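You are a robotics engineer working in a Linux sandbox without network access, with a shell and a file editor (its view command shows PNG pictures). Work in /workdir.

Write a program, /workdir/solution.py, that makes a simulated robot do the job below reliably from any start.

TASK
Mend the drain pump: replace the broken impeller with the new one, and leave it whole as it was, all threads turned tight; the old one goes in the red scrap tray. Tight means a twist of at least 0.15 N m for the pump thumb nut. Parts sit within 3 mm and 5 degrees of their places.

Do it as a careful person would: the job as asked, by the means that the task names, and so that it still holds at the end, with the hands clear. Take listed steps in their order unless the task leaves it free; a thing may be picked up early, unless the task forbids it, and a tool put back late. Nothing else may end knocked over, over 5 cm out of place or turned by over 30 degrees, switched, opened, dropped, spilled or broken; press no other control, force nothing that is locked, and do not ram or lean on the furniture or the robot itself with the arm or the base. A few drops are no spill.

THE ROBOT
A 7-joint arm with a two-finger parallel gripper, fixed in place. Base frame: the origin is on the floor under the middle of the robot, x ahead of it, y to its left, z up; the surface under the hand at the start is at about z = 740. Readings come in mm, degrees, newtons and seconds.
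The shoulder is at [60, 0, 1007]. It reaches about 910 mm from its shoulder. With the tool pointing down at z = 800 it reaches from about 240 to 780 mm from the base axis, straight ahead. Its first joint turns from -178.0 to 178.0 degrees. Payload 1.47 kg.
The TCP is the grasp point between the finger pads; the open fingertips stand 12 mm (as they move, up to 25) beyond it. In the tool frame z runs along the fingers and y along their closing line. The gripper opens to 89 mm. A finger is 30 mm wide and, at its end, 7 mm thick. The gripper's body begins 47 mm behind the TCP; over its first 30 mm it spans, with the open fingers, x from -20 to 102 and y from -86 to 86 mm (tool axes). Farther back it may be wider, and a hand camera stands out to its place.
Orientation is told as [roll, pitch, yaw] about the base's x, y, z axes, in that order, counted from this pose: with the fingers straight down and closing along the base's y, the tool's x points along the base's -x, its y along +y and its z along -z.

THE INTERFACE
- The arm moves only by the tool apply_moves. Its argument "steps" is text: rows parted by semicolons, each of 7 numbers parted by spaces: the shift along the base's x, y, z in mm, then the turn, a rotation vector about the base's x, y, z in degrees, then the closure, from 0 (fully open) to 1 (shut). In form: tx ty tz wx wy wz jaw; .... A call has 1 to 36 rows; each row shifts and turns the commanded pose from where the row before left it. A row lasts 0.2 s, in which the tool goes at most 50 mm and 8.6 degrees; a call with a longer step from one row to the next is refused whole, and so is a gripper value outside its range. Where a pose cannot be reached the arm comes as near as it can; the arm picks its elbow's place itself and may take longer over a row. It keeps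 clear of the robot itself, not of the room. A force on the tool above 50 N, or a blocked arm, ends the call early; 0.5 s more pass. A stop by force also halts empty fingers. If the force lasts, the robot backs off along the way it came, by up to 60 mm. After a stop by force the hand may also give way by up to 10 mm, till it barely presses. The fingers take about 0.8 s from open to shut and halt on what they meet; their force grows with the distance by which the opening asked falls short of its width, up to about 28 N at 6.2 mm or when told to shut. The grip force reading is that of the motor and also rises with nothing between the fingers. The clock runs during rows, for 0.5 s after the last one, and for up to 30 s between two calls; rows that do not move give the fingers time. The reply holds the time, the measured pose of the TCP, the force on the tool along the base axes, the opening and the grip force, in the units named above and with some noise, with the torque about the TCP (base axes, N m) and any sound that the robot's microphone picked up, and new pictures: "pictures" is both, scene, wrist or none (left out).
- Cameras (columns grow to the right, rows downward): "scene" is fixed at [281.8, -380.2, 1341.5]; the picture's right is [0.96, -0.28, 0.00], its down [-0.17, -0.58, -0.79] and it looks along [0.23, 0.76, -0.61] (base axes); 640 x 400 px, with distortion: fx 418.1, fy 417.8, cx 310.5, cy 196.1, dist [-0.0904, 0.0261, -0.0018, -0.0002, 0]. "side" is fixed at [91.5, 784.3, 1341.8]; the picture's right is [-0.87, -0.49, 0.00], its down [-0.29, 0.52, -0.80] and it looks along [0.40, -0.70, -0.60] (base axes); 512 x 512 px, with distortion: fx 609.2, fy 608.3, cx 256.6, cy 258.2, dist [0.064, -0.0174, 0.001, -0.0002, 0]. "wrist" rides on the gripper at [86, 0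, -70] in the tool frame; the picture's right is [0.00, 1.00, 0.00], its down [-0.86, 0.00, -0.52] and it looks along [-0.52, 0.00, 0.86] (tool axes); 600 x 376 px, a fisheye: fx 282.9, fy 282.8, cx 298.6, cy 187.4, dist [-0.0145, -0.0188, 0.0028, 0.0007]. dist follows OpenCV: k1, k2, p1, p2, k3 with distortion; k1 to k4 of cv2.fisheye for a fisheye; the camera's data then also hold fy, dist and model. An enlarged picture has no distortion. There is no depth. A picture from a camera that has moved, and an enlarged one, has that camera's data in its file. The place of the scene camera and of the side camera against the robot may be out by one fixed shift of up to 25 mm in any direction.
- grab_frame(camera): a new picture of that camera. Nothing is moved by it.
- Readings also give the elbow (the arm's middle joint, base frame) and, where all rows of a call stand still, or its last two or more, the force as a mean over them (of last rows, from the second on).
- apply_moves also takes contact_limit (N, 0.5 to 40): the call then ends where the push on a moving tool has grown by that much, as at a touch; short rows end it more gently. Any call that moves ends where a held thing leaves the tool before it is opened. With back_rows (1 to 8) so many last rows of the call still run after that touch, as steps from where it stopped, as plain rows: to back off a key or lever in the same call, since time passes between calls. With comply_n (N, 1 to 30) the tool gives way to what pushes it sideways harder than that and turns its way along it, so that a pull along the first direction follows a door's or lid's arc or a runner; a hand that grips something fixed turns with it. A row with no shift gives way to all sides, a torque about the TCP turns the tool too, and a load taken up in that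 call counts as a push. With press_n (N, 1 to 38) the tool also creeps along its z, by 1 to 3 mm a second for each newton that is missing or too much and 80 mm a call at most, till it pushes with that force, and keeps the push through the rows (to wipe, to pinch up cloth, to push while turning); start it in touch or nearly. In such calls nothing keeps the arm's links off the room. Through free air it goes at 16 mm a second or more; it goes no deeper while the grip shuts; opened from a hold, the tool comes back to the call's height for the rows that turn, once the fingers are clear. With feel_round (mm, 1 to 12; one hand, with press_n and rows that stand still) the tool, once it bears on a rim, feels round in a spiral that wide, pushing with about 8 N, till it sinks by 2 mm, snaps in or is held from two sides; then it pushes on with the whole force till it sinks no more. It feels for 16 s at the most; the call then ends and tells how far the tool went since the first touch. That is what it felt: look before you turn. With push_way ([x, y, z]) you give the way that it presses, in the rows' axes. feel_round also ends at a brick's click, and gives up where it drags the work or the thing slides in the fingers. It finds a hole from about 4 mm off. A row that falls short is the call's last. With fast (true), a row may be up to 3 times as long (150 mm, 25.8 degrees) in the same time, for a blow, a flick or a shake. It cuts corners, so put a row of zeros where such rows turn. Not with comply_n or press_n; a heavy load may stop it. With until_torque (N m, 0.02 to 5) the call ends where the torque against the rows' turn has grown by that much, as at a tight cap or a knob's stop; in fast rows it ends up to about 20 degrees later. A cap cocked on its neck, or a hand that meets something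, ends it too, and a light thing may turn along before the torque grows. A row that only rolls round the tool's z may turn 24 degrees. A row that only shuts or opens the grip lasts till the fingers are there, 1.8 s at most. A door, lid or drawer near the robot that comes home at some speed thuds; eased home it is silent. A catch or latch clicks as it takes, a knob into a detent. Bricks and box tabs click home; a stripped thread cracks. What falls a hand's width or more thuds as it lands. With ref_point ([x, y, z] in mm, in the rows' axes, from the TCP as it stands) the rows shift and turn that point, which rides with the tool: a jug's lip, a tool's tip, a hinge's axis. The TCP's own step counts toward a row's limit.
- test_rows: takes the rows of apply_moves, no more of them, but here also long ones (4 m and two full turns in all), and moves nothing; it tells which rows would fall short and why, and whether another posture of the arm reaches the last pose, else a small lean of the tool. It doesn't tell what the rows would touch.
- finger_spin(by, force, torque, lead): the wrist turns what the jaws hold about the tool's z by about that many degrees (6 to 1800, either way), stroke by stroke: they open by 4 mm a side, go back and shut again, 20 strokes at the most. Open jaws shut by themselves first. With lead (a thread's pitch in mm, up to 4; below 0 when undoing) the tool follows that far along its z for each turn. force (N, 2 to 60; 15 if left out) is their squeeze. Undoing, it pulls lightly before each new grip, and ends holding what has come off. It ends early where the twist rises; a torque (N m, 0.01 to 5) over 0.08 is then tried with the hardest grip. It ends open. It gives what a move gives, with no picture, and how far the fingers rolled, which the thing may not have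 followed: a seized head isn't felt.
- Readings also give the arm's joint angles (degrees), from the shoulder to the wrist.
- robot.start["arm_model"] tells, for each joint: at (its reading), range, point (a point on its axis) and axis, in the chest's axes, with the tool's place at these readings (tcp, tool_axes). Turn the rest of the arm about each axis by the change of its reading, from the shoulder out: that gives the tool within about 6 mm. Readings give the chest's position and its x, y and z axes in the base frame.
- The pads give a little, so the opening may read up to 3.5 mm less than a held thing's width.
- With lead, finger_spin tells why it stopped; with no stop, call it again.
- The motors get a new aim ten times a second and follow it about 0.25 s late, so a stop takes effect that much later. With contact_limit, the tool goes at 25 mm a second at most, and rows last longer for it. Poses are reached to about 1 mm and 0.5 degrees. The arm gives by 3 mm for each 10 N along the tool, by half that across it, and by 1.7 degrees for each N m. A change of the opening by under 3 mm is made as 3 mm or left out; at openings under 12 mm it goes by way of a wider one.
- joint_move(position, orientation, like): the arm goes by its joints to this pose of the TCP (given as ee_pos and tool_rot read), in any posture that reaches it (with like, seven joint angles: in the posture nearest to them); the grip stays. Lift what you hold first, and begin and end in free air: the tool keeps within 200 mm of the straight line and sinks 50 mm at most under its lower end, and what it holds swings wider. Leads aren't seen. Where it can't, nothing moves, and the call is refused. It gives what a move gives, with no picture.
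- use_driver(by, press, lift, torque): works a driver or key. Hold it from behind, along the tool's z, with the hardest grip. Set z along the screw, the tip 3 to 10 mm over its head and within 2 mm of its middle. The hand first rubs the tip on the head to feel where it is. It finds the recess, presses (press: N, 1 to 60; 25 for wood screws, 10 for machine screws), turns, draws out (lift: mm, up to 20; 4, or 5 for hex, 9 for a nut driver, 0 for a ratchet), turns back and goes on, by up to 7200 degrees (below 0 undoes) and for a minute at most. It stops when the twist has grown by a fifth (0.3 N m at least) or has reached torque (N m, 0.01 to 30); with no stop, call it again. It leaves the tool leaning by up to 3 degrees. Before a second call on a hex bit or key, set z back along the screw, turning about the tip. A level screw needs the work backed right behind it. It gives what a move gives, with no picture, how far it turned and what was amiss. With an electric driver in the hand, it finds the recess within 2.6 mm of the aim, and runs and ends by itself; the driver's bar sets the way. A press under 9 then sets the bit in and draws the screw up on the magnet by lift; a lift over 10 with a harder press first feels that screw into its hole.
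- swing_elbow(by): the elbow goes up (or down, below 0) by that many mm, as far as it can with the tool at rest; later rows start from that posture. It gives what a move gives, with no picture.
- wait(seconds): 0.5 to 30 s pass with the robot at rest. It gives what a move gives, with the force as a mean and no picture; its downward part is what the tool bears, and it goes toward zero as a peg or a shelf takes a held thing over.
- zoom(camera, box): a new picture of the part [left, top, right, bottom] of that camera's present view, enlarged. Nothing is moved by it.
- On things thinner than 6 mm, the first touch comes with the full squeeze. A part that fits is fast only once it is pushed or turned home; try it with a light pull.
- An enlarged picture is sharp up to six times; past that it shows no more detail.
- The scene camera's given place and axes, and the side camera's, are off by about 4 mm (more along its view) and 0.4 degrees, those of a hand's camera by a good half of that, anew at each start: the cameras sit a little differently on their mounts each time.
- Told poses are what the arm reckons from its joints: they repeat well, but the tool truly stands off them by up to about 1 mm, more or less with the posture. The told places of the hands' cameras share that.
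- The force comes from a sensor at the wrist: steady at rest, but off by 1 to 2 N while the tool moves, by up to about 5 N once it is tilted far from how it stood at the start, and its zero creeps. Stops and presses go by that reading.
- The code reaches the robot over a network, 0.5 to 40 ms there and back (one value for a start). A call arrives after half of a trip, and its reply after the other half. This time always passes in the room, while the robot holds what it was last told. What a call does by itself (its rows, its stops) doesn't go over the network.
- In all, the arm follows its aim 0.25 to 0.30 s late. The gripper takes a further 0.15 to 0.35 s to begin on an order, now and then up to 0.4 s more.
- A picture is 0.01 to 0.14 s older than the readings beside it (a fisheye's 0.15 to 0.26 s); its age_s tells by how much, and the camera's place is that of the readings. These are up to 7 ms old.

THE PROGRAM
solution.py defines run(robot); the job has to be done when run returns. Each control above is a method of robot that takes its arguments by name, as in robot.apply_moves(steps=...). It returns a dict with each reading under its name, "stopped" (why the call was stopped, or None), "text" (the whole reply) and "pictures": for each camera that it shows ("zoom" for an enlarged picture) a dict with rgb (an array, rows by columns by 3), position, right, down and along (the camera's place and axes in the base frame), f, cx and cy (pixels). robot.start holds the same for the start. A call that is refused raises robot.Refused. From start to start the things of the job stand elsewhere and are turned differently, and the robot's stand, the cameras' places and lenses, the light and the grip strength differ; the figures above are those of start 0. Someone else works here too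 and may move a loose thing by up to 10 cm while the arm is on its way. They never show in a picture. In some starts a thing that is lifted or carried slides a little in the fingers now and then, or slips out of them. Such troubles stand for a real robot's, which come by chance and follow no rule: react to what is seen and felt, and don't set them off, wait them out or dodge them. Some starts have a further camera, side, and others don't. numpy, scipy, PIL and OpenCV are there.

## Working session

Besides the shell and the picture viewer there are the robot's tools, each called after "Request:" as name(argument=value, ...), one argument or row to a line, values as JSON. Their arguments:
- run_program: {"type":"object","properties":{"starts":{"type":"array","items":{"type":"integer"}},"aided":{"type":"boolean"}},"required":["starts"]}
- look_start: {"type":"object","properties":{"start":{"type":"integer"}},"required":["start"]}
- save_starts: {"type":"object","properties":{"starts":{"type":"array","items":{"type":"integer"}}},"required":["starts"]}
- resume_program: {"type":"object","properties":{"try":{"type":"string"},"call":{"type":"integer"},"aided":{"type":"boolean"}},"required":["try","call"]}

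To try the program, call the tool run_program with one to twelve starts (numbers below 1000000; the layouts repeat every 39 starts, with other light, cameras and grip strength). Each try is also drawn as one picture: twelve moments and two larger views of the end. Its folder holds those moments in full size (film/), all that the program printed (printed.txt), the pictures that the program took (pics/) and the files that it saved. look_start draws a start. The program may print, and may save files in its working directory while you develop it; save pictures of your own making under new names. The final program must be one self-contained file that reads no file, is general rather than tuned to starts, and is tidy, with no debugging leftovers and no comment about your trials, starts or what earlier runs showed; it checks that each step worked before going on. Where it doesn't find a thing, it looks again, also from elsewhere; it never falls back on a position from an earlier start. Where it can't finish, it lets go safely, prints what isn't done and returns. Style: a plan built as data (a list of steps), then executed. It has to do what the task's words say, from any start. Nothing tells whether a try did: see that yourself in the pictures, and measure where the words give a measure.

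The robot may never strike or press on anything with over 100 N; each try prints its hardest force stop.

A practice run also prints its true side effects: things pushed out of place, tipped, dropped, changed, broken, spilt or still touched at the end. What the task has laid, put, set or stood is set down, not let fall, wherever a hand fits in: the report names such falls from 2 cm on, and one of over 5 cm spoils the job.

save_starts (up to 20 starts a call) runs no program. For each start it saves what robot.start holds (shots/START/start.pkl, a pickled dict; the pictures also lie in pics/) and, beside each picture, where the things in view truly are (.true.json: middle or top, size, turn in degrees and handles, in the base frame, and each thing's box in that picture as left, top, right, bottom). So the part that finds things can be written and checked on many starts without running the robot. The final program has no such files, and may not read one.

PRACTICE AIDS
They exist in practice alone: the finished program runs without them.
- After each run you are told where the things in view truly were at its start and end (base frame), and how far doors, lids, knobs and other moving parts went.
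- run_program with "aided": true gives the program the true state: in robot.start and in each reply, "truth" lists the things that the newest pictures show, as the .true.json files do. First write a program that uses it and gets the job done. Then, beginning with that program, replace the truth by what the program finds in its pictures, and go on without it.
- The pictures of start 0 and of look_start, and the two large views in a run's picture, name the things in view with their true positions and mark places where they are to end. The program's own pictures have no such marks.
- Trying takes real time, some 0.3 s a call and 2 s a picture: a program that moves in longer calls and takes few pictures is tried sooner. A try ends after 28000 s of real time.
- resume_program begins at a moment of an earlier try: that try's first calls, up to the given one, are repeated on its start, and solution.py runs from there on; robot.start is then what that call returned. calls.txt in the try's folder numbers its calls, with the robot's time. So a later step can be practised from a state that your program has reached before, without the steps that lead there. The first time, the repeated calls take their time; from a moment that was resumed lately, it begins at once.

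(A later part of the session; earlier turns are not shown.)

View /workdir/runs/017_start40/film.png

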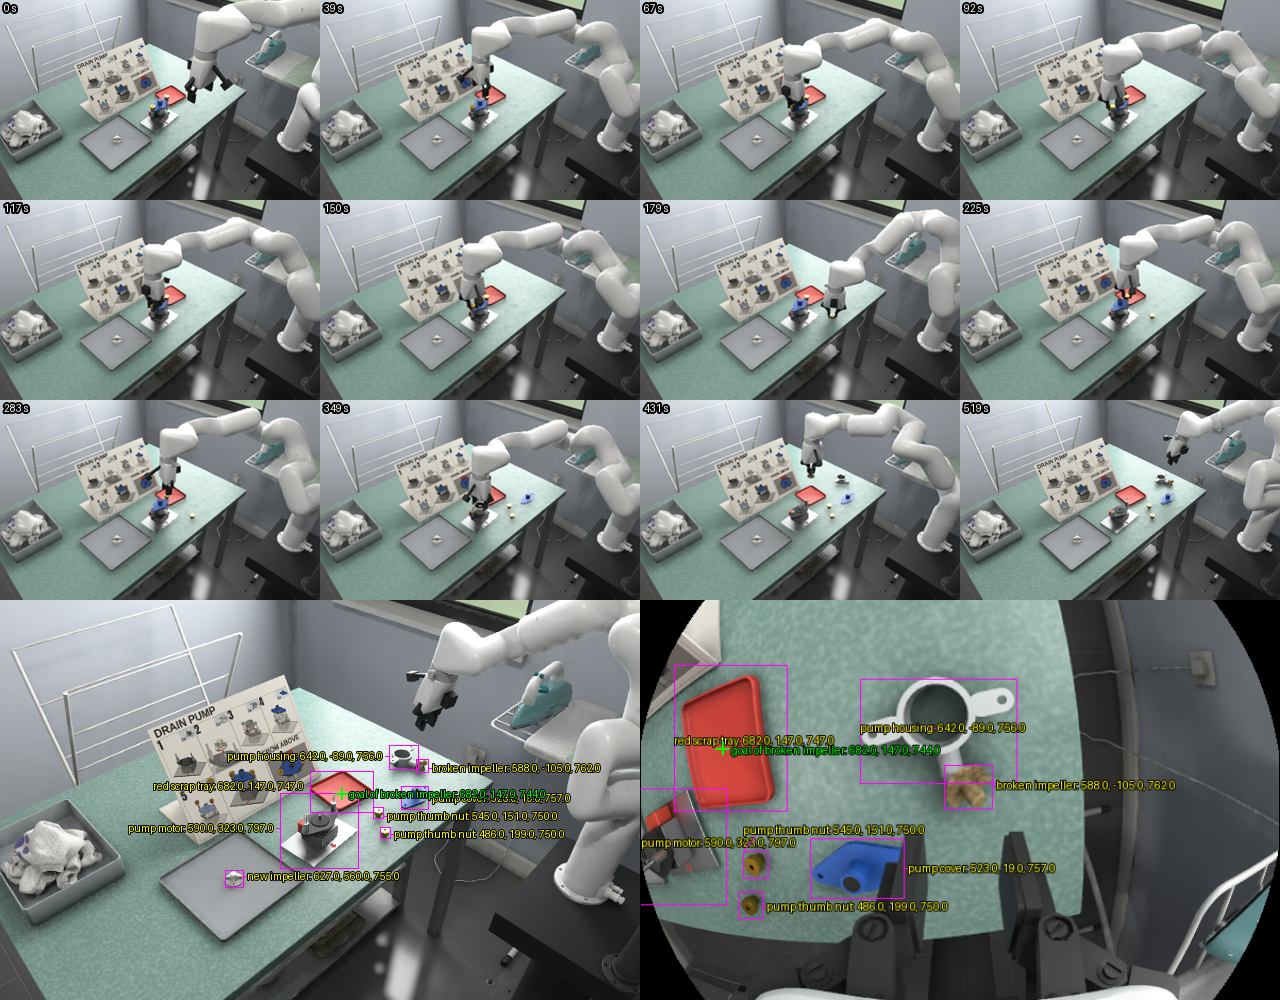

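```bash
cd /workdir; sed -n '42,101p' runs/017_start40/log.txt | cut -c1-215 | awk 'NR<22 || NR>50'; echo ...; sed -n '306,364p' runs/017_start40/log.txt | grep -v PIC | cut -c1-260
```

```text
  t57.4 2x [-0.0, -0.2, -6.7, 0.2, 0.2, 0.1] j0.55  -> [587.1, 372.2, 891.6] [0.1, 0.1, 95.5] F [-0.1, 0.1, 0.3] T [-0.01, -0.02, 0.01] op 40.0 j [18, 41, 25, 74, -18, 69, 129] 
  t58.4 2x [-0.2, 0.6, 0.7, 0.1, -0.1, -0.2] j0.55  -> [586.2, 372.9, 893.1] [0.0, 0.1, 95.5] F [-0.1, 0.1, 0.4] T [-0.01, -0.01, 0.0] op 40.0 j [18, 41, 25, 74, -18, 69, 129] 
  t59.4 2x [0.7, -0.1, -0.8, 0.1, 0.0, -0.2] j0.55  -> [587.6, 373.1, 891.8] [0.1, 0.1, 95.0] F [0.1, 0.1, 0.3] T [0.0, 0.02, 0.01] op 40.0 j [18, 42, 25, 74, -18, 69, 130] 
  t60.4 2x [-0.7, -0.3, 0.5, 0.1, -0.1, 0.3] j0.55  -> [586.7, 372.2, 892.9] [-0.3, -0.2, 95.0] F [0.3, 0.0, 0.0] T [0.01, 0.03, 0.0] op 40.0 j [18, 41, 25, 75, -18, 68, 130] 
  t61.3 2x [0.2, 0.6, -0.6, -0.2, 0.3, 0.3] j0.55  -> [586.8, 373.5, 891.8] [0.1, 0.1, 95.5] F [0.2, 0.2, 0.5] T [-0.03, 0.03, 0.0] op 40.0 j [18, 42, 25, 74, -18, 69, 129] 
  t62.3 2x [0.1, -0.7, 0.5, 0.1, -0.1, -0.2] j0.55  -> [586.9, 372.3, 893.0] [0.1, 0.1, 95.5] F [0.3, 0.2, 0.2] T [-0.03, 0.04, 0.0] op 40.0 j [18, 41, 25, 74, -18, 69, 129] 
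  t63.3 2x [-0.0, 0.5, -0.7, 0.1, -0.1, -0.2] j0.55  -> [587.5, 372.6, 891.7] [0.0, -0.6, 95.0] F [0.3, 0.3, 0.2] T [-0.05, 0.04, 0.0] op 40.0 j [18, 41, 25, 74, -17, 68, 129] 
  t65.2 7x [-0.6, 0.2, -19.4, -0.6, -0.1, 0.3] j0.55 {'contact_limit': 5.0} -> [586.1, 372.4, 872.3] [0.1, 0.1, 95.5] F [0.2, 0.1, 0.2] T [0.0, 0.02, 0.0] op 40.0 j [18, 42, 25, 76, -18, 66, 129] 
  t66.6 1x [0.0, 0.0, 0.0, 0.0, 0.0, 0.0] j1.00  -> [586.5, 372.5, 872.4] [0.0, 0.1, 95.5] F [0.98, 0.39, 0.12] T [0.02, 0.0, 0.01] op 24.0 j [18, 42, 25, 76, -18, 66, 129] 
  t67.5 2x [0.0, 0.0, 0.0, 0.0, 0.0, 0.0] j1.00  -> [586.5, 372.5, 872.4] [0.0, 0.1, 95.5] F [2.02, 0.66, 0.37] T [0.1, -0.04, 0.0] op 24.0 j [18, 42, 25, 76, -18, 66, 129] 
  t70.4 11x [0.0, 0.0, 0.7, -0.0, 0.4, 240.0] j1.00  -> [584.6, 373.5, 872.3] [0.0, 0.2, -24.2] F [-3.6, 0.3, -0.7] T [0.01, 0.01, -0.02] op 24.0 j [-1, 57, 63, 74, -50, 78, -96] 
  t71.6 1x [0.0, 0.0, 0.0, 0.0, 0.0, 0.0] j0.63  -> [586.7, 372.7, 873.3] [0.0, 0.2, -24.6] F [-1.22, 0.43, -0.55] T [-0.04, 0.0, 0.01] op 32.6 j [-1, 57, 63, 73, -50, 78, -96] 
  t74.3 11x [0.0, 0.0, 0.0, -0.8, 0.3, -240.1] j0.63  -> [586.2, 372.9, 873.8] [0.3, -0.2, 95.1] F [-0.3, 0.4, 0.2] T [-0.04, -0.04, 0.01] op 32.6 j [18, 42, 25, 76, -17, 66, 129] 
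  t75.1 1x [0.7, -0.1, -0.8, -0.2, -0.3, 0.2] j0.63  -> [586.7, 372.6, 872.9] [0.0, 0.2, 95.3] F [0.2, 0.2, 0.0] T [-0.02, 0.04, 0.0] op 32.6 j [19, 42, 24, 76, -18, 66, 130] 
  t76.5 1x [0.0, 0.0, 0.0, 0.0, 0.0, 0.0] j1.00  -> [585.6, 372.8, 873.0] [0.1, 0.2, 95.3] F [-1.26, -0.36, 0.43] T [-0.04, 0.11, 0.01] op 24.0 j [19, 42, 24, 76, -18, 66, 130] 
  t77.5 2x [0.0, 0.0, 0.0, 0.0, 0.0, 0.0] j1.00  -> [585.6, 372.9, 873.0] [0.1, 0.2, 95.3] F [-2.29, -0.74, 0.66] T [-0.05, 0.11, -0.01] op 24.0 j [19, 42, 24, 76, -18, 66, 130] 
  t80.2 11x [0.0, 0.0, 0.7, 0.3, 0.9, 240.0] j1.00  -> [585.0, 373.8, 873.3] [-0.4, 0.0, -24.2] F [-5.0, 1.1, -0.8] T [0.02, 0.03, -0.01] op 24.0 j [-1, 58, 63, 73, -51, 78, -96] 
  t82.2 1x [0.0, 0.0, 0.0, 0.0, 0.0, 0.0] j0.63  -> [585.0, 373.7, 873.3] [-0.4, 0.0, -24.0] F [-0.18, 0.48, 0.01] T [0.01, 0.01, 0.0] op 32.6 j [-1, 58, 63, 73, -50, 78, -96] 
  t85.0 11x [0.0, 0.0, 0.0, -0.7, -1.5, -240.6] j0.63  -> [587.2, 372.3, 873.4] [0.2, 0.2, 94.6] F [-0.3, 0.2, -0.2] T [-0.03, -0.03, 0.01] op 32.6 j [19, 42, 24, 75, -18, 66, 130] 
  t86.2 1x [0.0, 0.0, 0.0, 0.0, 0.0, 0.0] j1.00  -> [585.9, 372.7, 873.2] [0.4, 0.2, 95.1] F [-1.3, -0.54, 0.63] T [-0.02, 0.09, 0.01] op 24.0 j [19, 42, 25, 75, -18, 67, 130] 
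  t87.1 2x [0.0, 0.0, 0.0, 0.0, 0.0, 0.0] j1.00  -> [585.9, 372.7, 873.2] [0.4, 0.3, 95.1] F [-2.2, -0.84, 0.91] T [-0.03, 0.1, -0.01] op 24.0 j [19, 42, 25, 75, -18, 67, 130] 
  t141.6 1x [0.0, 0.0, 0.0, 0.0, 0.0, 0.0] j0.63  -> [585.1, 373.8, 877.3] [-0.4, -0.1, -24.5] F [-0.3, 0.44, 0.22] T [-0.02, -0.01, -0.01] op 32.6 j [0, 56, 60, 73, -47, 77, -97] 
  t144.5 11x [0.0, 0.0, 0.0, -0.3, -1.7, -240.0] j0.63  -> [586.6, 373.4, 877.4] [0.3, 0.3, 95.1] F [0.1, -0.3, -0.3] T [0.03, 0.03, -0.01] op 32.6 j [22, 42, 20, 75, -15, 67, 128] 
  t145.9 1x [0.0, 0.0, 0.0, 0.0, 0.0, 0.0] j1.00  -> [586.0, 373.3, 877.9] [0.4, 0.3, 95.1] F [-1.3, -0.44, 0.6] T [-0.04, 0.08, 0.0] op 24.0 j [22, 42, 20, 75, -14, 67, 128] 
  t146.8 2x [0.0, 0.0, 0.0, 0.0, 0.0, 0.0] j1.00  -> [586.0, 373.3, 877.9] [0.4, 0.3, 95.2] F [-2.33, -0.65, 0.85] T [-0.09, 0.09, 0.02] op 24.0 j [22, 42, 20, 75, -14, 67, 128] 
  t149.6 11x [0.0, 0.0, 0.7, 1.6, 1.4, 240.0] j1.00  -> [586.3, 373.8, 879.4] [-0.6, 0.1, -24.3] F [-2.6, 2.3, 0.1] T [0.03, 0.08, -0.01] op 24.0 j [1, 55, 59, 72, -46, 78, -98] 
  t151.0 4x [0.0, 0.0, 2.5, 0.0, 0.0, 0.0] j1.00  -> [586.6, 373.6, 881.8] [-0.7, 0.1, -24.4] F [-1.64, 2.5, -1.26] T [0.02, 0.03, -0.02] op 24.0 j [1, 55, 59, 72, -46, 78, -98] 
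  t151.9 2x [0.0, 0.0, -2.5, 0.0, 0.0, 0.0] j1.00  -> [586.6, 373.6, 881.5] [-0.7, 0.1, -24.4] F [-3.0, 1.7, 1.1] T [-0.01, 0.07, -0.01] op 24.0 j [1, 55, 59, 72, -46, 78, -98] 
# release ['first nut']
  t153.3 1x [0.0, 0.0, 0.0, 0.0, 0.0, 0.0] j0.55  -> [587.5, 372.8, 879.3] [-0.6, 0.1, -24.9] F [-0.98, 0.65, 0.39] T [-0.05, 0.01, -0.01] op 39.7 j [1, 55, 59, 72, -46, 78, -98] 
  t154.9 5x [0.0, 0.0, 22.0, 0.0, 0.0, 0.0] j0.55 {'contact_limit': 8.0} -> [587.1, 373.2, 901.1] [-0.6, 0.1, -24.9] F [0.2, 0.2, 0.1] T [-0.03, 0.03, -0.01] op 39.7 j [1, 55, 61, 70, -46, 81, -98] 
...
  t373.5 2x [0.1, -0.5, -6.5, -0.5, -0.0, -0.1] j0.65  -> [591.0, 321.6, 860.6] [-0.1, -0.2, -85.8] F [0.3, -0.1, 0.4] T [0.0, 0.05, -0.01] op 30.7 j [-8, 51, 58, 83, -44, 71, -39] 
  t374.4 2x [-0.3, 0.2, 0.5, 0.2, -0.1, -0.1] j0.65  -> [590.1, 322.6, 861.8] [-0.1, -0.2, -85.8] F [0.5, -0.2, 0.3] T [0.02, 0.08, -0.01] op 30.7 j [-8, 51, 58, 83, -44, 71, -39] 
  t375.4 2x [0.6, -0.8, -0.7, 0.2, -0.1, -0.1] j0.65  -> [590.5, 321.7, 860.7] [0.3, 0.1, -85.8] F [0.2, -0.3, 0.1] T [0.04, 0.03, 0.01] op 30.7 j [-8, 51, 58, 84, -44, 70, -39] 
  t377.2 6x [0.2, 0.1, -15.0, -0.1, 0.3, -0.1] j0.65 {'contact_limit': 5.0} -> [590.8, 321.3, 845.3] [-0.1, -0.2, -86.3] F [0.4, 0.2, 0.1] T [-0.03, 0.06, 0.0] op 30.7 j [-8, 52, 57, 84, -45, 69, -38] 
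  t378.4 1x [0.0, 0.0, 0.0, 0.0, 0.0, 0.0] j1.00  -> [590.5, 321.2, 845.3] [-0.1, -0.3, -86.3] F [-0.35, -0.17, 0.33] T [-0.04, 0.07, 0.0] op 14.7 j [-8, 52, 57, 84, -45, 69, -38] 
  t379.3 2x [0.0, 0.0, 0.0, 0.0, 0.0, 0.0] j1.00  -> [590.5, 321.2, 845.4] [-0.2, -0.3, -86.3] F [-1.13, -0.4, 0.32] T [-0.05, 0.13, 0.0] op 14.7 j [-8, 52, 57, 84, -45, 69, -38] 
    GRIP [ -0.75   0.   -38.41] 0.38 [0.2 0.3] None
# lift_off ['old impeller']
  t380.1 1x [-0.2, -0.1, 1.5, 0.0, 0.0, 0.0] j1.00  -> [590.4, 321.1, 845.4] [-0.1, -0.2, -86.3] F [0.7, 1.1, -4.2] T [-0.01, 0.05, 0.0] op 14.7 j [-8, 52, 57, 84, -45, 69, -38] 
  t380.9 1x [0.1, 0.2, 1.5, 0.0, 0.0, 0.0] j1.00  -> [590.6, 321.2, 845.4] [-0.3, -0.4, -86.3] F [-1.3, -0.9, -6.5] T [-0.04, 0.12, 0.0] op 14.7 j [-8, 52, 57, 84, -45, 69, -38] 
  t381.6 1x [-0.3, -0.2, 1.5, 0.0, 0.0, 0.0] j1.00  -> [590.9, 321.6, 854.1] [0.0, -0.2, -86.3] F [-2.0, -2.0, 1.2] T [-0.04, 0.17, 0.0] op 14.7 j [-8, 51, 57, 84, -44, 70, -38] ['heard: pop']
  t382.4 1x [0.3, 0.2, 1.7, 0.0, 0.0, 0.0] j1.00  -> [591.0, 321.7, 854.1] [-0.1, -0.3, -86.3] F [-3.0, -2.8, -1.4] T [-0.09, 0.19, 0.0] op 14.7 j [-8, 51, 57, 83, -44, 70, -38] 
  t383.7 3x [-0.1, -0.5, 8.3, -0.0, 0.1, -0.0] j1.00 {'contact_limit': 10.0} -> [590.6, 321.7, 861.1] [0.0, -0.2, -86.3] F [0.2, -0.1, 0.0] T [0.01, 0.03, 0.0] op 14.7 j [-8, 51, 58, 83, -44, 70, -38] 
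# scrap []
  t384.7 2x [0.0, 0.0, 55.6, 0.0, 0.0, 0.0] j1.00  -> [590.6, 320.8, 916.5] [-0.1, -0.2, -86.3] F [0.1, 0.1, -0.1] T [-0.03, 0.01, 0.0] op 14.7 j [-7, 47, 59, 79, -40, 76, -41] 
  t387.8 13x [95.4, -178.8, 23.5, 9.2, -8.4, -80.5] j1.00  -> [686.8, 141.5, 938.6] [-0.1, 10.3, -166.9] F [0.25, -0.2, -0.09] T [-0.01, 0.05, 0.0] op 14.7 j [-24, 37, 49, 86, -32, 60, 18] 
# set_down []
  t391.9 16x [-4.3, 4.2, -21.9, -13.9, 7.6, 125.8] j1.00  -> [681.5, 146.9, 916.2] [-0.2, -0.1, -40.6] F [0.5, 0.1, 0.1] T [-0.03, 0.08, -0.01] op 14.7 j [-23, 53, 63, 72, -47, 81, -103] 
  t393.5 5x [1.0, -1.2, -105.8, -0.1, -0.2, 0.2] j1.00  -> [682.5, 145.1, 810.9] [-0.1, -0.7, -40.2] F [0.63, -0.01, -0.38] T [0.0, 0.07, -0.01] op 14.1 j [-24, 60, 59, 79, -53, 70, -100] 
# measure_grip []
    search n=4 [679.62 147.49 772.4 ] -35.34 [-1.02 -1.16] score 0.73
    GRIP [-4.220e+00  3.000e-02 -3.846e+01] 5.25 [ 0.24 -0.53] True
  t397.2 17x [2.8, -2.3, -33.5, 0.7, 1.0, -5.0] j1.00 {'contact_limit': 3.5} -> [685.4, 144.4, 788.5] [-0.1, 0.3, -44.0] F [0.5, 0.1, 0.4] T [-0.01, 0.05, 0.0] op 14.1 j [-23, 62, 57, 78, -53, 68, -97] ["stopped in row 14: the force on the tool changed by as m
  t398.4 6x [-0.1, -1.6, -11.1, 0.1, 0.3, -1.2] j1.00 {'contact_limit': 3.5} -> [684.9, 144.0, 788.4] [-0.1, 0.3, -44.5] F [0.2, 0.0, 0.4] T [-0.02, 0.05, 0.0] op 14.1 j [-23, 62, 57, 78, -53, 68, -97] ["stopped in row 3: the force on the tool changed by as mu
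    -> set_down False
# survey []
  t399.8 4x [0.0, 0.0, 128.3, 0.0, 0.0, 0.0] j1.00  -> [684.2, 143.7, 917.1] [-0.1, 0.4, -44.4] F [0.1, -0.3, -0.1] T [0.04, 0.02, -0.01] op 14.1 j [-22, 52, 61, 71, -44, 81, -101] 
  t404.4 20x [-204.2, -63.7, 192.9, 17.0, -15.1, -134.1] j1.00  -> [481.2, 80.8, 1109.5] [-0.2, 15.1, 179.8] F [0.2, -0.44, -0.13] T [0.03, 0.09, 0.0] op 14.1 j [-114, 30, 140, 118, -27, 73, 33] 
  t406.0 5x [-1.2, -0.8, 0.5, -0.2, -22.9, 0.1] j1.00  -> [480.1, 80.4, 1110.6] [0.0, 38.0, -179.8] F [0.17, -0.74, -0.41] T [0.08, -0.02, 0.06] op 14.1 j [-124, 44, 149, 138, -48, 52, 46] 
  t408.6 10x [-10.1, 309.6, -0.6, 0.0, 0.0, -0.2] j1.00  -> [470.4, 389.6, 1109.5] [0.0, 38.1, 179.7] F [0.34, -0.38, -0.32] T [0.09, -0.02, 0.07] op 14.1 j [-96, 1, 150, 106, -38, 57, 70] 
  t410.2 5x [-0.4, 0.4, 0.5, 0.1, 23.1, 0.3] j1.00  -> [469.3, 390.4, 1109.9] [-0.3, 14.8, -179.9] F [-0.08, -0.48, -0.07] T [0.09, 0.03, 0.02] op 14.1 j [-101, -11, 144, 86, -4, 74, 45] 
  t412.4 8x [-69.3, 209.6, -19.9, 3.2, -2.2, -0.2] j1.00  -> [399.7, 599.7, 1090.3] [-3.3, 17.1, 178.9] F [-0.23, -0.26, 0.26] T [0.06, 0.01, 0.02] op 14.1 j [-105, -48, 151, 33, 9, 90, 58] 
  t414.0 5x [0.3, 0.3, -0.3, -3.1, -20.9, -0.4] j1.00  -> [399.8, 599.8, 1090.1] [-0.2, 38.0, -179.9] F [0.33, -0.8, -0.42] T [0.09, 0.02, 0.08] op 14.1 j [-84, -39, 138, 62, -9, 69, 66] 
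  t419.1 17x [286.2, -457.8, -150.1, -3.2, 28.0, 12.1] j1.00  -> [686.3, 142.2, 939.9] [0.0, 10.0, -167.2] F [0.72, -0.35, -0.19] T [0.02, 0.09, 0.01] op 14.1 j [-138, -32, 142, 87, 23, 58, -13] 
# set_down []
  t423.6 18x [-0.1, 4.0, -23.2, -13.5, 7.6, 141.3] j1.00  -> [686.7, 146.1, 916.8] [-0.1, 0.3, -25.3] F [0.4, 0.2, 0.3] T [-0.02, 0.05, 0.0] op 14.1 j [-147, -41, 149, 72, 21, 73, -153] 
  t425.1 5x [-0.5, 0.1, -106.4, -0.0, 0.3, 0.1] j1.00  -> [685.8, 145.6, 809.8] [-0.4, 0.7, -25.5] F [0.42, -0.05, -0.23] T [0.01, 0.05, 0.0] op 14.1 j [-147, -48, 151, 79, 24, 60, -155] 
# measure_grip []
    search n=4 [681.94 146.86 771.37] -24.2 [-0.28  0.31] score 0.76
    GRIP [ -3.56  -0.25 -38.48] 6.54 [ 0.27 -1.06] True
  t428.9 17x [0.2, 0.9, -32.4, 0.3, 0.3, -1.0] j1.00 {'contact_limit': 3.5} -> [686.1, 147.1, 789.1] [-0.2, 1.2, -25.9] F [0.4, 0.1, 0.5] T [-0.02, 0.06, 0.0] op 14.1 j [-147, -50, 152, 78, 26, 59, -155] ["stopped in row 14: the force on the tool changed by as
  t430.0 6x [-0.1, -0.6, -11.7, -0.1, -0.1, -0.6] j1.00 {'contact_limit': 3.5} -> [686.8, 147.1, 789.1] [-0.2, 1.1, -25.9] F [0.4, 0.0, 0.6] T [-0.02, 0.08, 0.0] op 14.1 j [-147, -50, 152, 78, 26, 59, -155] ["stopped in row 3: the force on the tool changed by 
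    -> set_down False
# survey []
  t431.4 4x [0.0, 0.0, 127.6, 0.0, 0.0, 0.0] j1.00  -> [685.8, 146.6, 916.6] [-0.1, 1.0, -26.4] F [0.3, 0.1, -0.2] T [-0.02, 0.06, 0.01] op 14.1 j [-147, -42, 148, 71, 22, 74, -152] 
  t435.1 22x [-235.8, -226.6, 173.4, 18.4, -15.4, -152.0] j1.00  -> [497.6, -33.5, 1055.7] [6.0, 10.2, -148.7] F [0.1, -0.2, 0.0] T [0.02, 0.03, 0.0] op 0.0 j [-133, 25, 137, 123, -20, 65, -20] ['heard: thud', 'stopped in row 17: the held thing left the tool; 
# release ['old impeller']
  t436.5 1x [0.0, 0.0, 0.0, 0.0, 0.0, 0.0] j0.65  -> [497.7, -33.7, 1055.5] [6.0, 10.1, -148.7] F [0.13, -0.27, -0.01] T [0.05, 0.02, 0.0] op 30.7 j [-133, 25, 137, 123, -20, 65, -20] 
  t438.0 5x [0.0, 0.0, 22.0, 0.0, 0.0, 0.0] j0.65 {'contact_limit': 8.0} -> [497.6, -33.7, 1077.9] [6.0, 10.2, -148.7] F [0.3, -0.4, -0.3] T [0.05, 0.04, 0.01] op 30.7 j [-132, 25, 137, 119, -19, 69, -20] 
```

```bash
cd /workdir && wc -l src/*.py && cat src/a_head.py src/b_solids.py src/c_parts.py
```

```text
   88 src/a_head.py
   96 src/b_solids.py
   64 src/c_parts.py
  173 src/d_vision.py
  187 src/e_arm.py
  124 src/f_bench.py
  523 src/g_job.py
 1255 total
"""Replace the drain pump's impeller.

The hand camera finds every part by fitting the edges of a simple solid model to its pictures.
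Lengths are in mm, angles in degrees, forces in N and twists in N m.
"""
from copy import copy
from dataclasses import dataclass, field

import cv2
import numpy as np
from scipy import ndimage
from scipy.spatial.transform import Rotation

TABLE_Z = 740.0


class Trouble(Exception):
    """A step could not be done."""


class Dropped(Exception):
    """The held part has left the fingers."""


# ---------------------------------------------------------------- geometry

def wrap(angle, period=360.0):
    return (angle + period / 2) % period - period / 2


def heading(angle):
    return np.array([np.cos(np.radians(angle)), np.sin(np.radians(angle)), 0.0])


def bearing(vector):
    return float(np.degrees(np.arctan2(vector[1], vector[0])))


def length(vector):
    return float(np.linalg.norm(vector))


def turn(vector):
    return Rotation.from_rotvec(vector, degrees=True).as_matrix()


def frame(position=(0, 0, 0), yaw=0.0, lean=(0, 0)):
    """A pose as a matrix: turned by yaw about z, then leant about a level axis."""
    pose = np.eye(4)
    pose[:3, :3] = turn([lean[0], lean[1], 0]) @ turn([0, 0, yaw])
    pose[:3, 3] = position
    return pose


def yaw_and_lean(pose):
    up = pose[:3, 2]
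    axis = np.array([-up[1], up[0], 0.0])
    lean = axis / max(length(axis), 1e-12) * np.degrees(np.arctan2(length(axis), up[2]))
    return bearing((turn(-lean) @ pose[:3, :3])[:, 0]), lean[:2]


def yaw_of(pose):
    return yaw_and_lean(pose)[0]


def tilt_of(pose):
    return length(yaw_and_lean(pose)[1])


def nudged(pose, change):
    """The pose shifted along and turned about its own axes."""
    step = np.eye(4)
    step[:3, :3], step[:3, 3] = turn(change[3:]), change[:3]
    return pose @ step


def raised(pose, by):
    return frame((0, 0, by)) @ pose


def moved(pose, points):
    return np.asarray(points, float) @ pose[:3, :3].T + pose[:3, 3]


def inverse(pose):
    return np.linalg.inv(pose)


# ---------------------------------------------------------------- solid models

def outline(discs, spacing):
    """Evenly spaced points, with their normals, round the convex hull of discs (x, y, radius)."""
    angles = np.radians(np.arange(0, 360, 7.5 if discs[0][2] > 1 else 90))
    ring = np.stack([np.cos(angles), np.sin(angles)], 1)
    cloud = np.vstack([[x, y] + radius * ring for x, y, radius in discs]).astype(np.float32)
    corners = cv2.convexHull(cloud)[:, 0].astype(float)
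    sides = np.roll(corners, -1, 0) - corners
    sizes = np.linalg.norm(sides, axis=1)
    normals = np.stack([sides[:, 1], -sides[:, 0]], 1) / sizes[:, None]
    ends = np.cumsum(sizes)
    count = max(20, int(ends[-1] / spacing))
    along = (np.arange(count) + 0.5) * ends[-1] / count
    side = np.searchsorted(ends, along)
    points = corners[side] + sides[side] * (1 - (ends[side] - along) / sizes[side])[:, None]
    return points, normals[side], np.column_stack([normals, (normals * corners).sum(1)])


def at_height(points, z):
    return np.column_stack([points, np.broadcast_to(z, len(points))])


class Prism:
    """The convex hull of some discs, extruded along the z of its own pose, with round holes.

    edges names the edges that show in a picture: top, foot and sides."""

    def __init__(self, discs, low, high, holes=(), edges='top sides', spacing=2.0, pose=None):
        self.low, self.high, self.holes, self.edges = low, high, holes, edges
        self.pose = np.eye(4) if pose is None else pose
        self.rim, self.normals, walls = outline(discs, spacing)
        self.planes = np.vstack([np.insert(walls, 2, 0, 1), [0, 0, 1, high], [0, 0, -1, -low]])
        loops = [(self.rim, self.normals, z) for z, name in ((high, 'top'), (low, 'foot')) if name in edges]
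        loops += [(*outline([hole], spacing)[:2], high) for hole in holes if 'top' in edges]
        self.points = np.vstack([np.zeros((0, 3))] + [at_height(p, z) for p, _, z in loops])
        self.ways = np.vstack([np.zeros((0, 3))] + [at_height(n[:, ::-1] * [-1, 1], 0) for _, n, _ in loops])

    def edge_points(self, eye):
        """Points on the edges, and the way that each edge runs, as seen from the eye."""
        points, ways = [self.points], [self.ways]
        if 'sides' in self.edges:
            facing = ((moved(inverse(self.pose), eye)[:2] - self.rim) * self.normals).sum(1) > 0
            heights = np.arange(self.low + 1, self.high - 0.5, 2.0)
            for i in np.flatnonzero(facing != np.roll(facing, 1)):
                points.append(at_height(np.tile((self.rim[i] + self.rim[i - 1]) / 2, (len(heights), 1)), heights))
                ways.append(np.tile([0.0, 0.0, 1.0], (len(heights), 1)))
        return moved(self.pose, np.vstack(points)), np.vstack(ways) @ self.pose[:3, :3].T

    def distance(self, points):
        """At least how far each point lies outside the prism."""
        return (moved(inverse(self.pose), points) @ self.planes[:, :3].T - self.planes[:, 3]).max(1)

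    def hides(self, points, eye, margin):
        """Which of the points are hidden from the eye by this prism, grown by the margin."""
        back = inverse(self.pose)
        points = moved(back, points)
        rays = moved(back, eye) - points
        room = self.planes[:, 3] + margin - points @ self.planes[:, :3].T
        rate = rays @ self.planes[:, :3].T
        share = room / np.where(np.abs(rate) < 1e-9, 1e-9, rate)
        enter = np.where(rate <= -1e-9, share, 0).max(1).clip(0)
        leave = np.where(rate > -1e-9, share, 1).min(1)
        hidden = enter < leave
        for x, y, radius in self.holes:
            ends = [points[:, :2] + rays[:, :2] * t[:, None] - [x, y] for t in (enter, leave)]
            hidden &= np.maximum(*[np.linalg.norm(end, axis=1) for end in ends]) > radius - margin
        return hidden


def block(x0, x1, y0, y1, low, high, corner=0.3, **more):
    discs = [(x, y, corner) for x in (x0 + corner, x1 - corner) for y in (y0 + corner, y1 - corner)]
    return Prism(discs, low, high, **more)


def rod(radius, low, high, x=0.0, y=0.0, **more):
    return Prism([(x, y, radius)], low, high, **more)


def diamond(middle, end):
    return [(0, 0, middle), (STUD_X, 0, end), (-STUD_X, 0, end)]


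def placed(solids, pose):
    """Copies of the solids, carried to a pose."""
    copies = [copy(solid) for solid in solids]
    for solid in copies:
        solid.pose = pose @ solid.pose
    return copies


def cloud(solids, pose):
    """Points round the tops of the solids."""
    return moved(pose, np.vstack([moved(solid.pose, at_height(solid.rim, solid.high)) for solid in solids]))


# ---------------------------------------------------------------- the pump's parts and the hand
# Each part's origin is at the middle of its foot. The pump's x runs along its studs, its outlet points to -y.

STUD_X, STUD_TOP, SHAFT_TOP, PUMP_TOP = 50.0, 115.0, 80.0, 128.0
THREAD_LENGTH, THREAD_PITCH = 6.0, 1.0
SCRAP_TRAY, PARTS_TRAY, TRAY_FLOOR = 130.0, 240.0, 4.0
OUTLET_AXIS = frame((0, 0, 12.5), lean=(90, 0))

MOTOR = [
    block(-84.6, 84.6, -54.5, 54.5, 0, 6.3, edges='top', spacing=4),
    block(-33, 33, -30.2, 30.2, 6, 45.2, corner=2, edges='top', spacing=4),
    block(-23, 23, 30.2, 51.3, 6, 40.4, corner=3, edges='top', spacing=3),
    Prism(diamond(34, 12), 54.6, 62, edges='top'),
    rod(21.9, 62, 66.1, edges='top'),
    rod(3, 66, SHAFT_TOP - 1, spacing=1),
    *[rod(6.5, 62, 88, x=x, spacing=1.5) for x in (-STUD_X, STUD_X)],
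    *[rod(3, 88, STUD_TOP - 1, x=x, spacing=1) for x in (-STUD_X, STUD_X)],
]
HOUSING = [
    rod(29.15, 0, 32, holes=[(0, 0, 23.96)], edges='top foot sides'),
    *[Prism([(x, 0, 9.1), (0.68 * x, 0, 9.1)], 26, 32, holes=[(x, 0, 3.43)], edges='top', spacing=1.2)
      for x in (-STUD_X, STUD_X)],
    rod(9.5, 27, 48, pose=OUTLET_AXIS, edges='sides'),
    rod(9.8, 48, 54, pose=OUTLET_AXIS, edges='top'),
]
COVER = [
    Prism(diamond(29.15, 10.08), 0, 6, holes=[(x, 0, 3.44) for x in (-STUD_X, STUD_X)], edges='top foot'),
    rod(12, 6, 27, edges=''),
    rod(13.2, 27, 29, edges=''),
    rod(11.95, 29, 34.1, holes=[(0, 0, 8.93)], edges='top', spacing=1.5),
]
NUT = [
    rod(7, 0, 9, edges=''),
    rod(11.53, 9, 21, holes=[(0, 0, 3.28)], edges='top sides', spacing=1.5),
]


def impeller(vanes):
    return [
        rod(20, 0, 3.5, edges='top foot'),
        rod(7.5, 3.5, 22.15, spacing=1.2),
        *[block(6, 19.4, -0.95, 0.95, 3.5, 13.3, edges='top', spacing=1.2, pose=frame(yaw=yaw)) for yaw in vanes],
    ]


def finger_reach(opening):
    """How far the fingertips stand beyond the TCP."""
    return float(np.interp(opening, [0, 18, 27, 36, 44, 62, 89], [24.5, 25.2, 24.9, 24.4, 23.7, 20.7, 12.0]))


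def fingers(opening):
    """The fingers and their links in the hand's frame, whose z points up the tool and whose -x is the camera's side."""
    gap, tip = opening / 2, -finger_reach(opening)
    solids = [block(-15, 15, gap, gap + 8, tip, 47, edges='foot'),
              block(-13, 13, gap + 8, gap + 16, tip + 16, 47, edges='foot'),
              block(-18, 18, gap + 6, gap + 32, tip + 38, 47, edges='foot'),
              block(-18, 18, gap + 6, 86, tip + 52, 60, edges='foot')]
    return solids + placed(solids, frame(yaw=180))


CAMERA_BRACKET = block(-46, 20, -45, 45, 51, 55)
HAND_BODY = block(-102, 20, -86, 86, 47, 300, corner=10)
```

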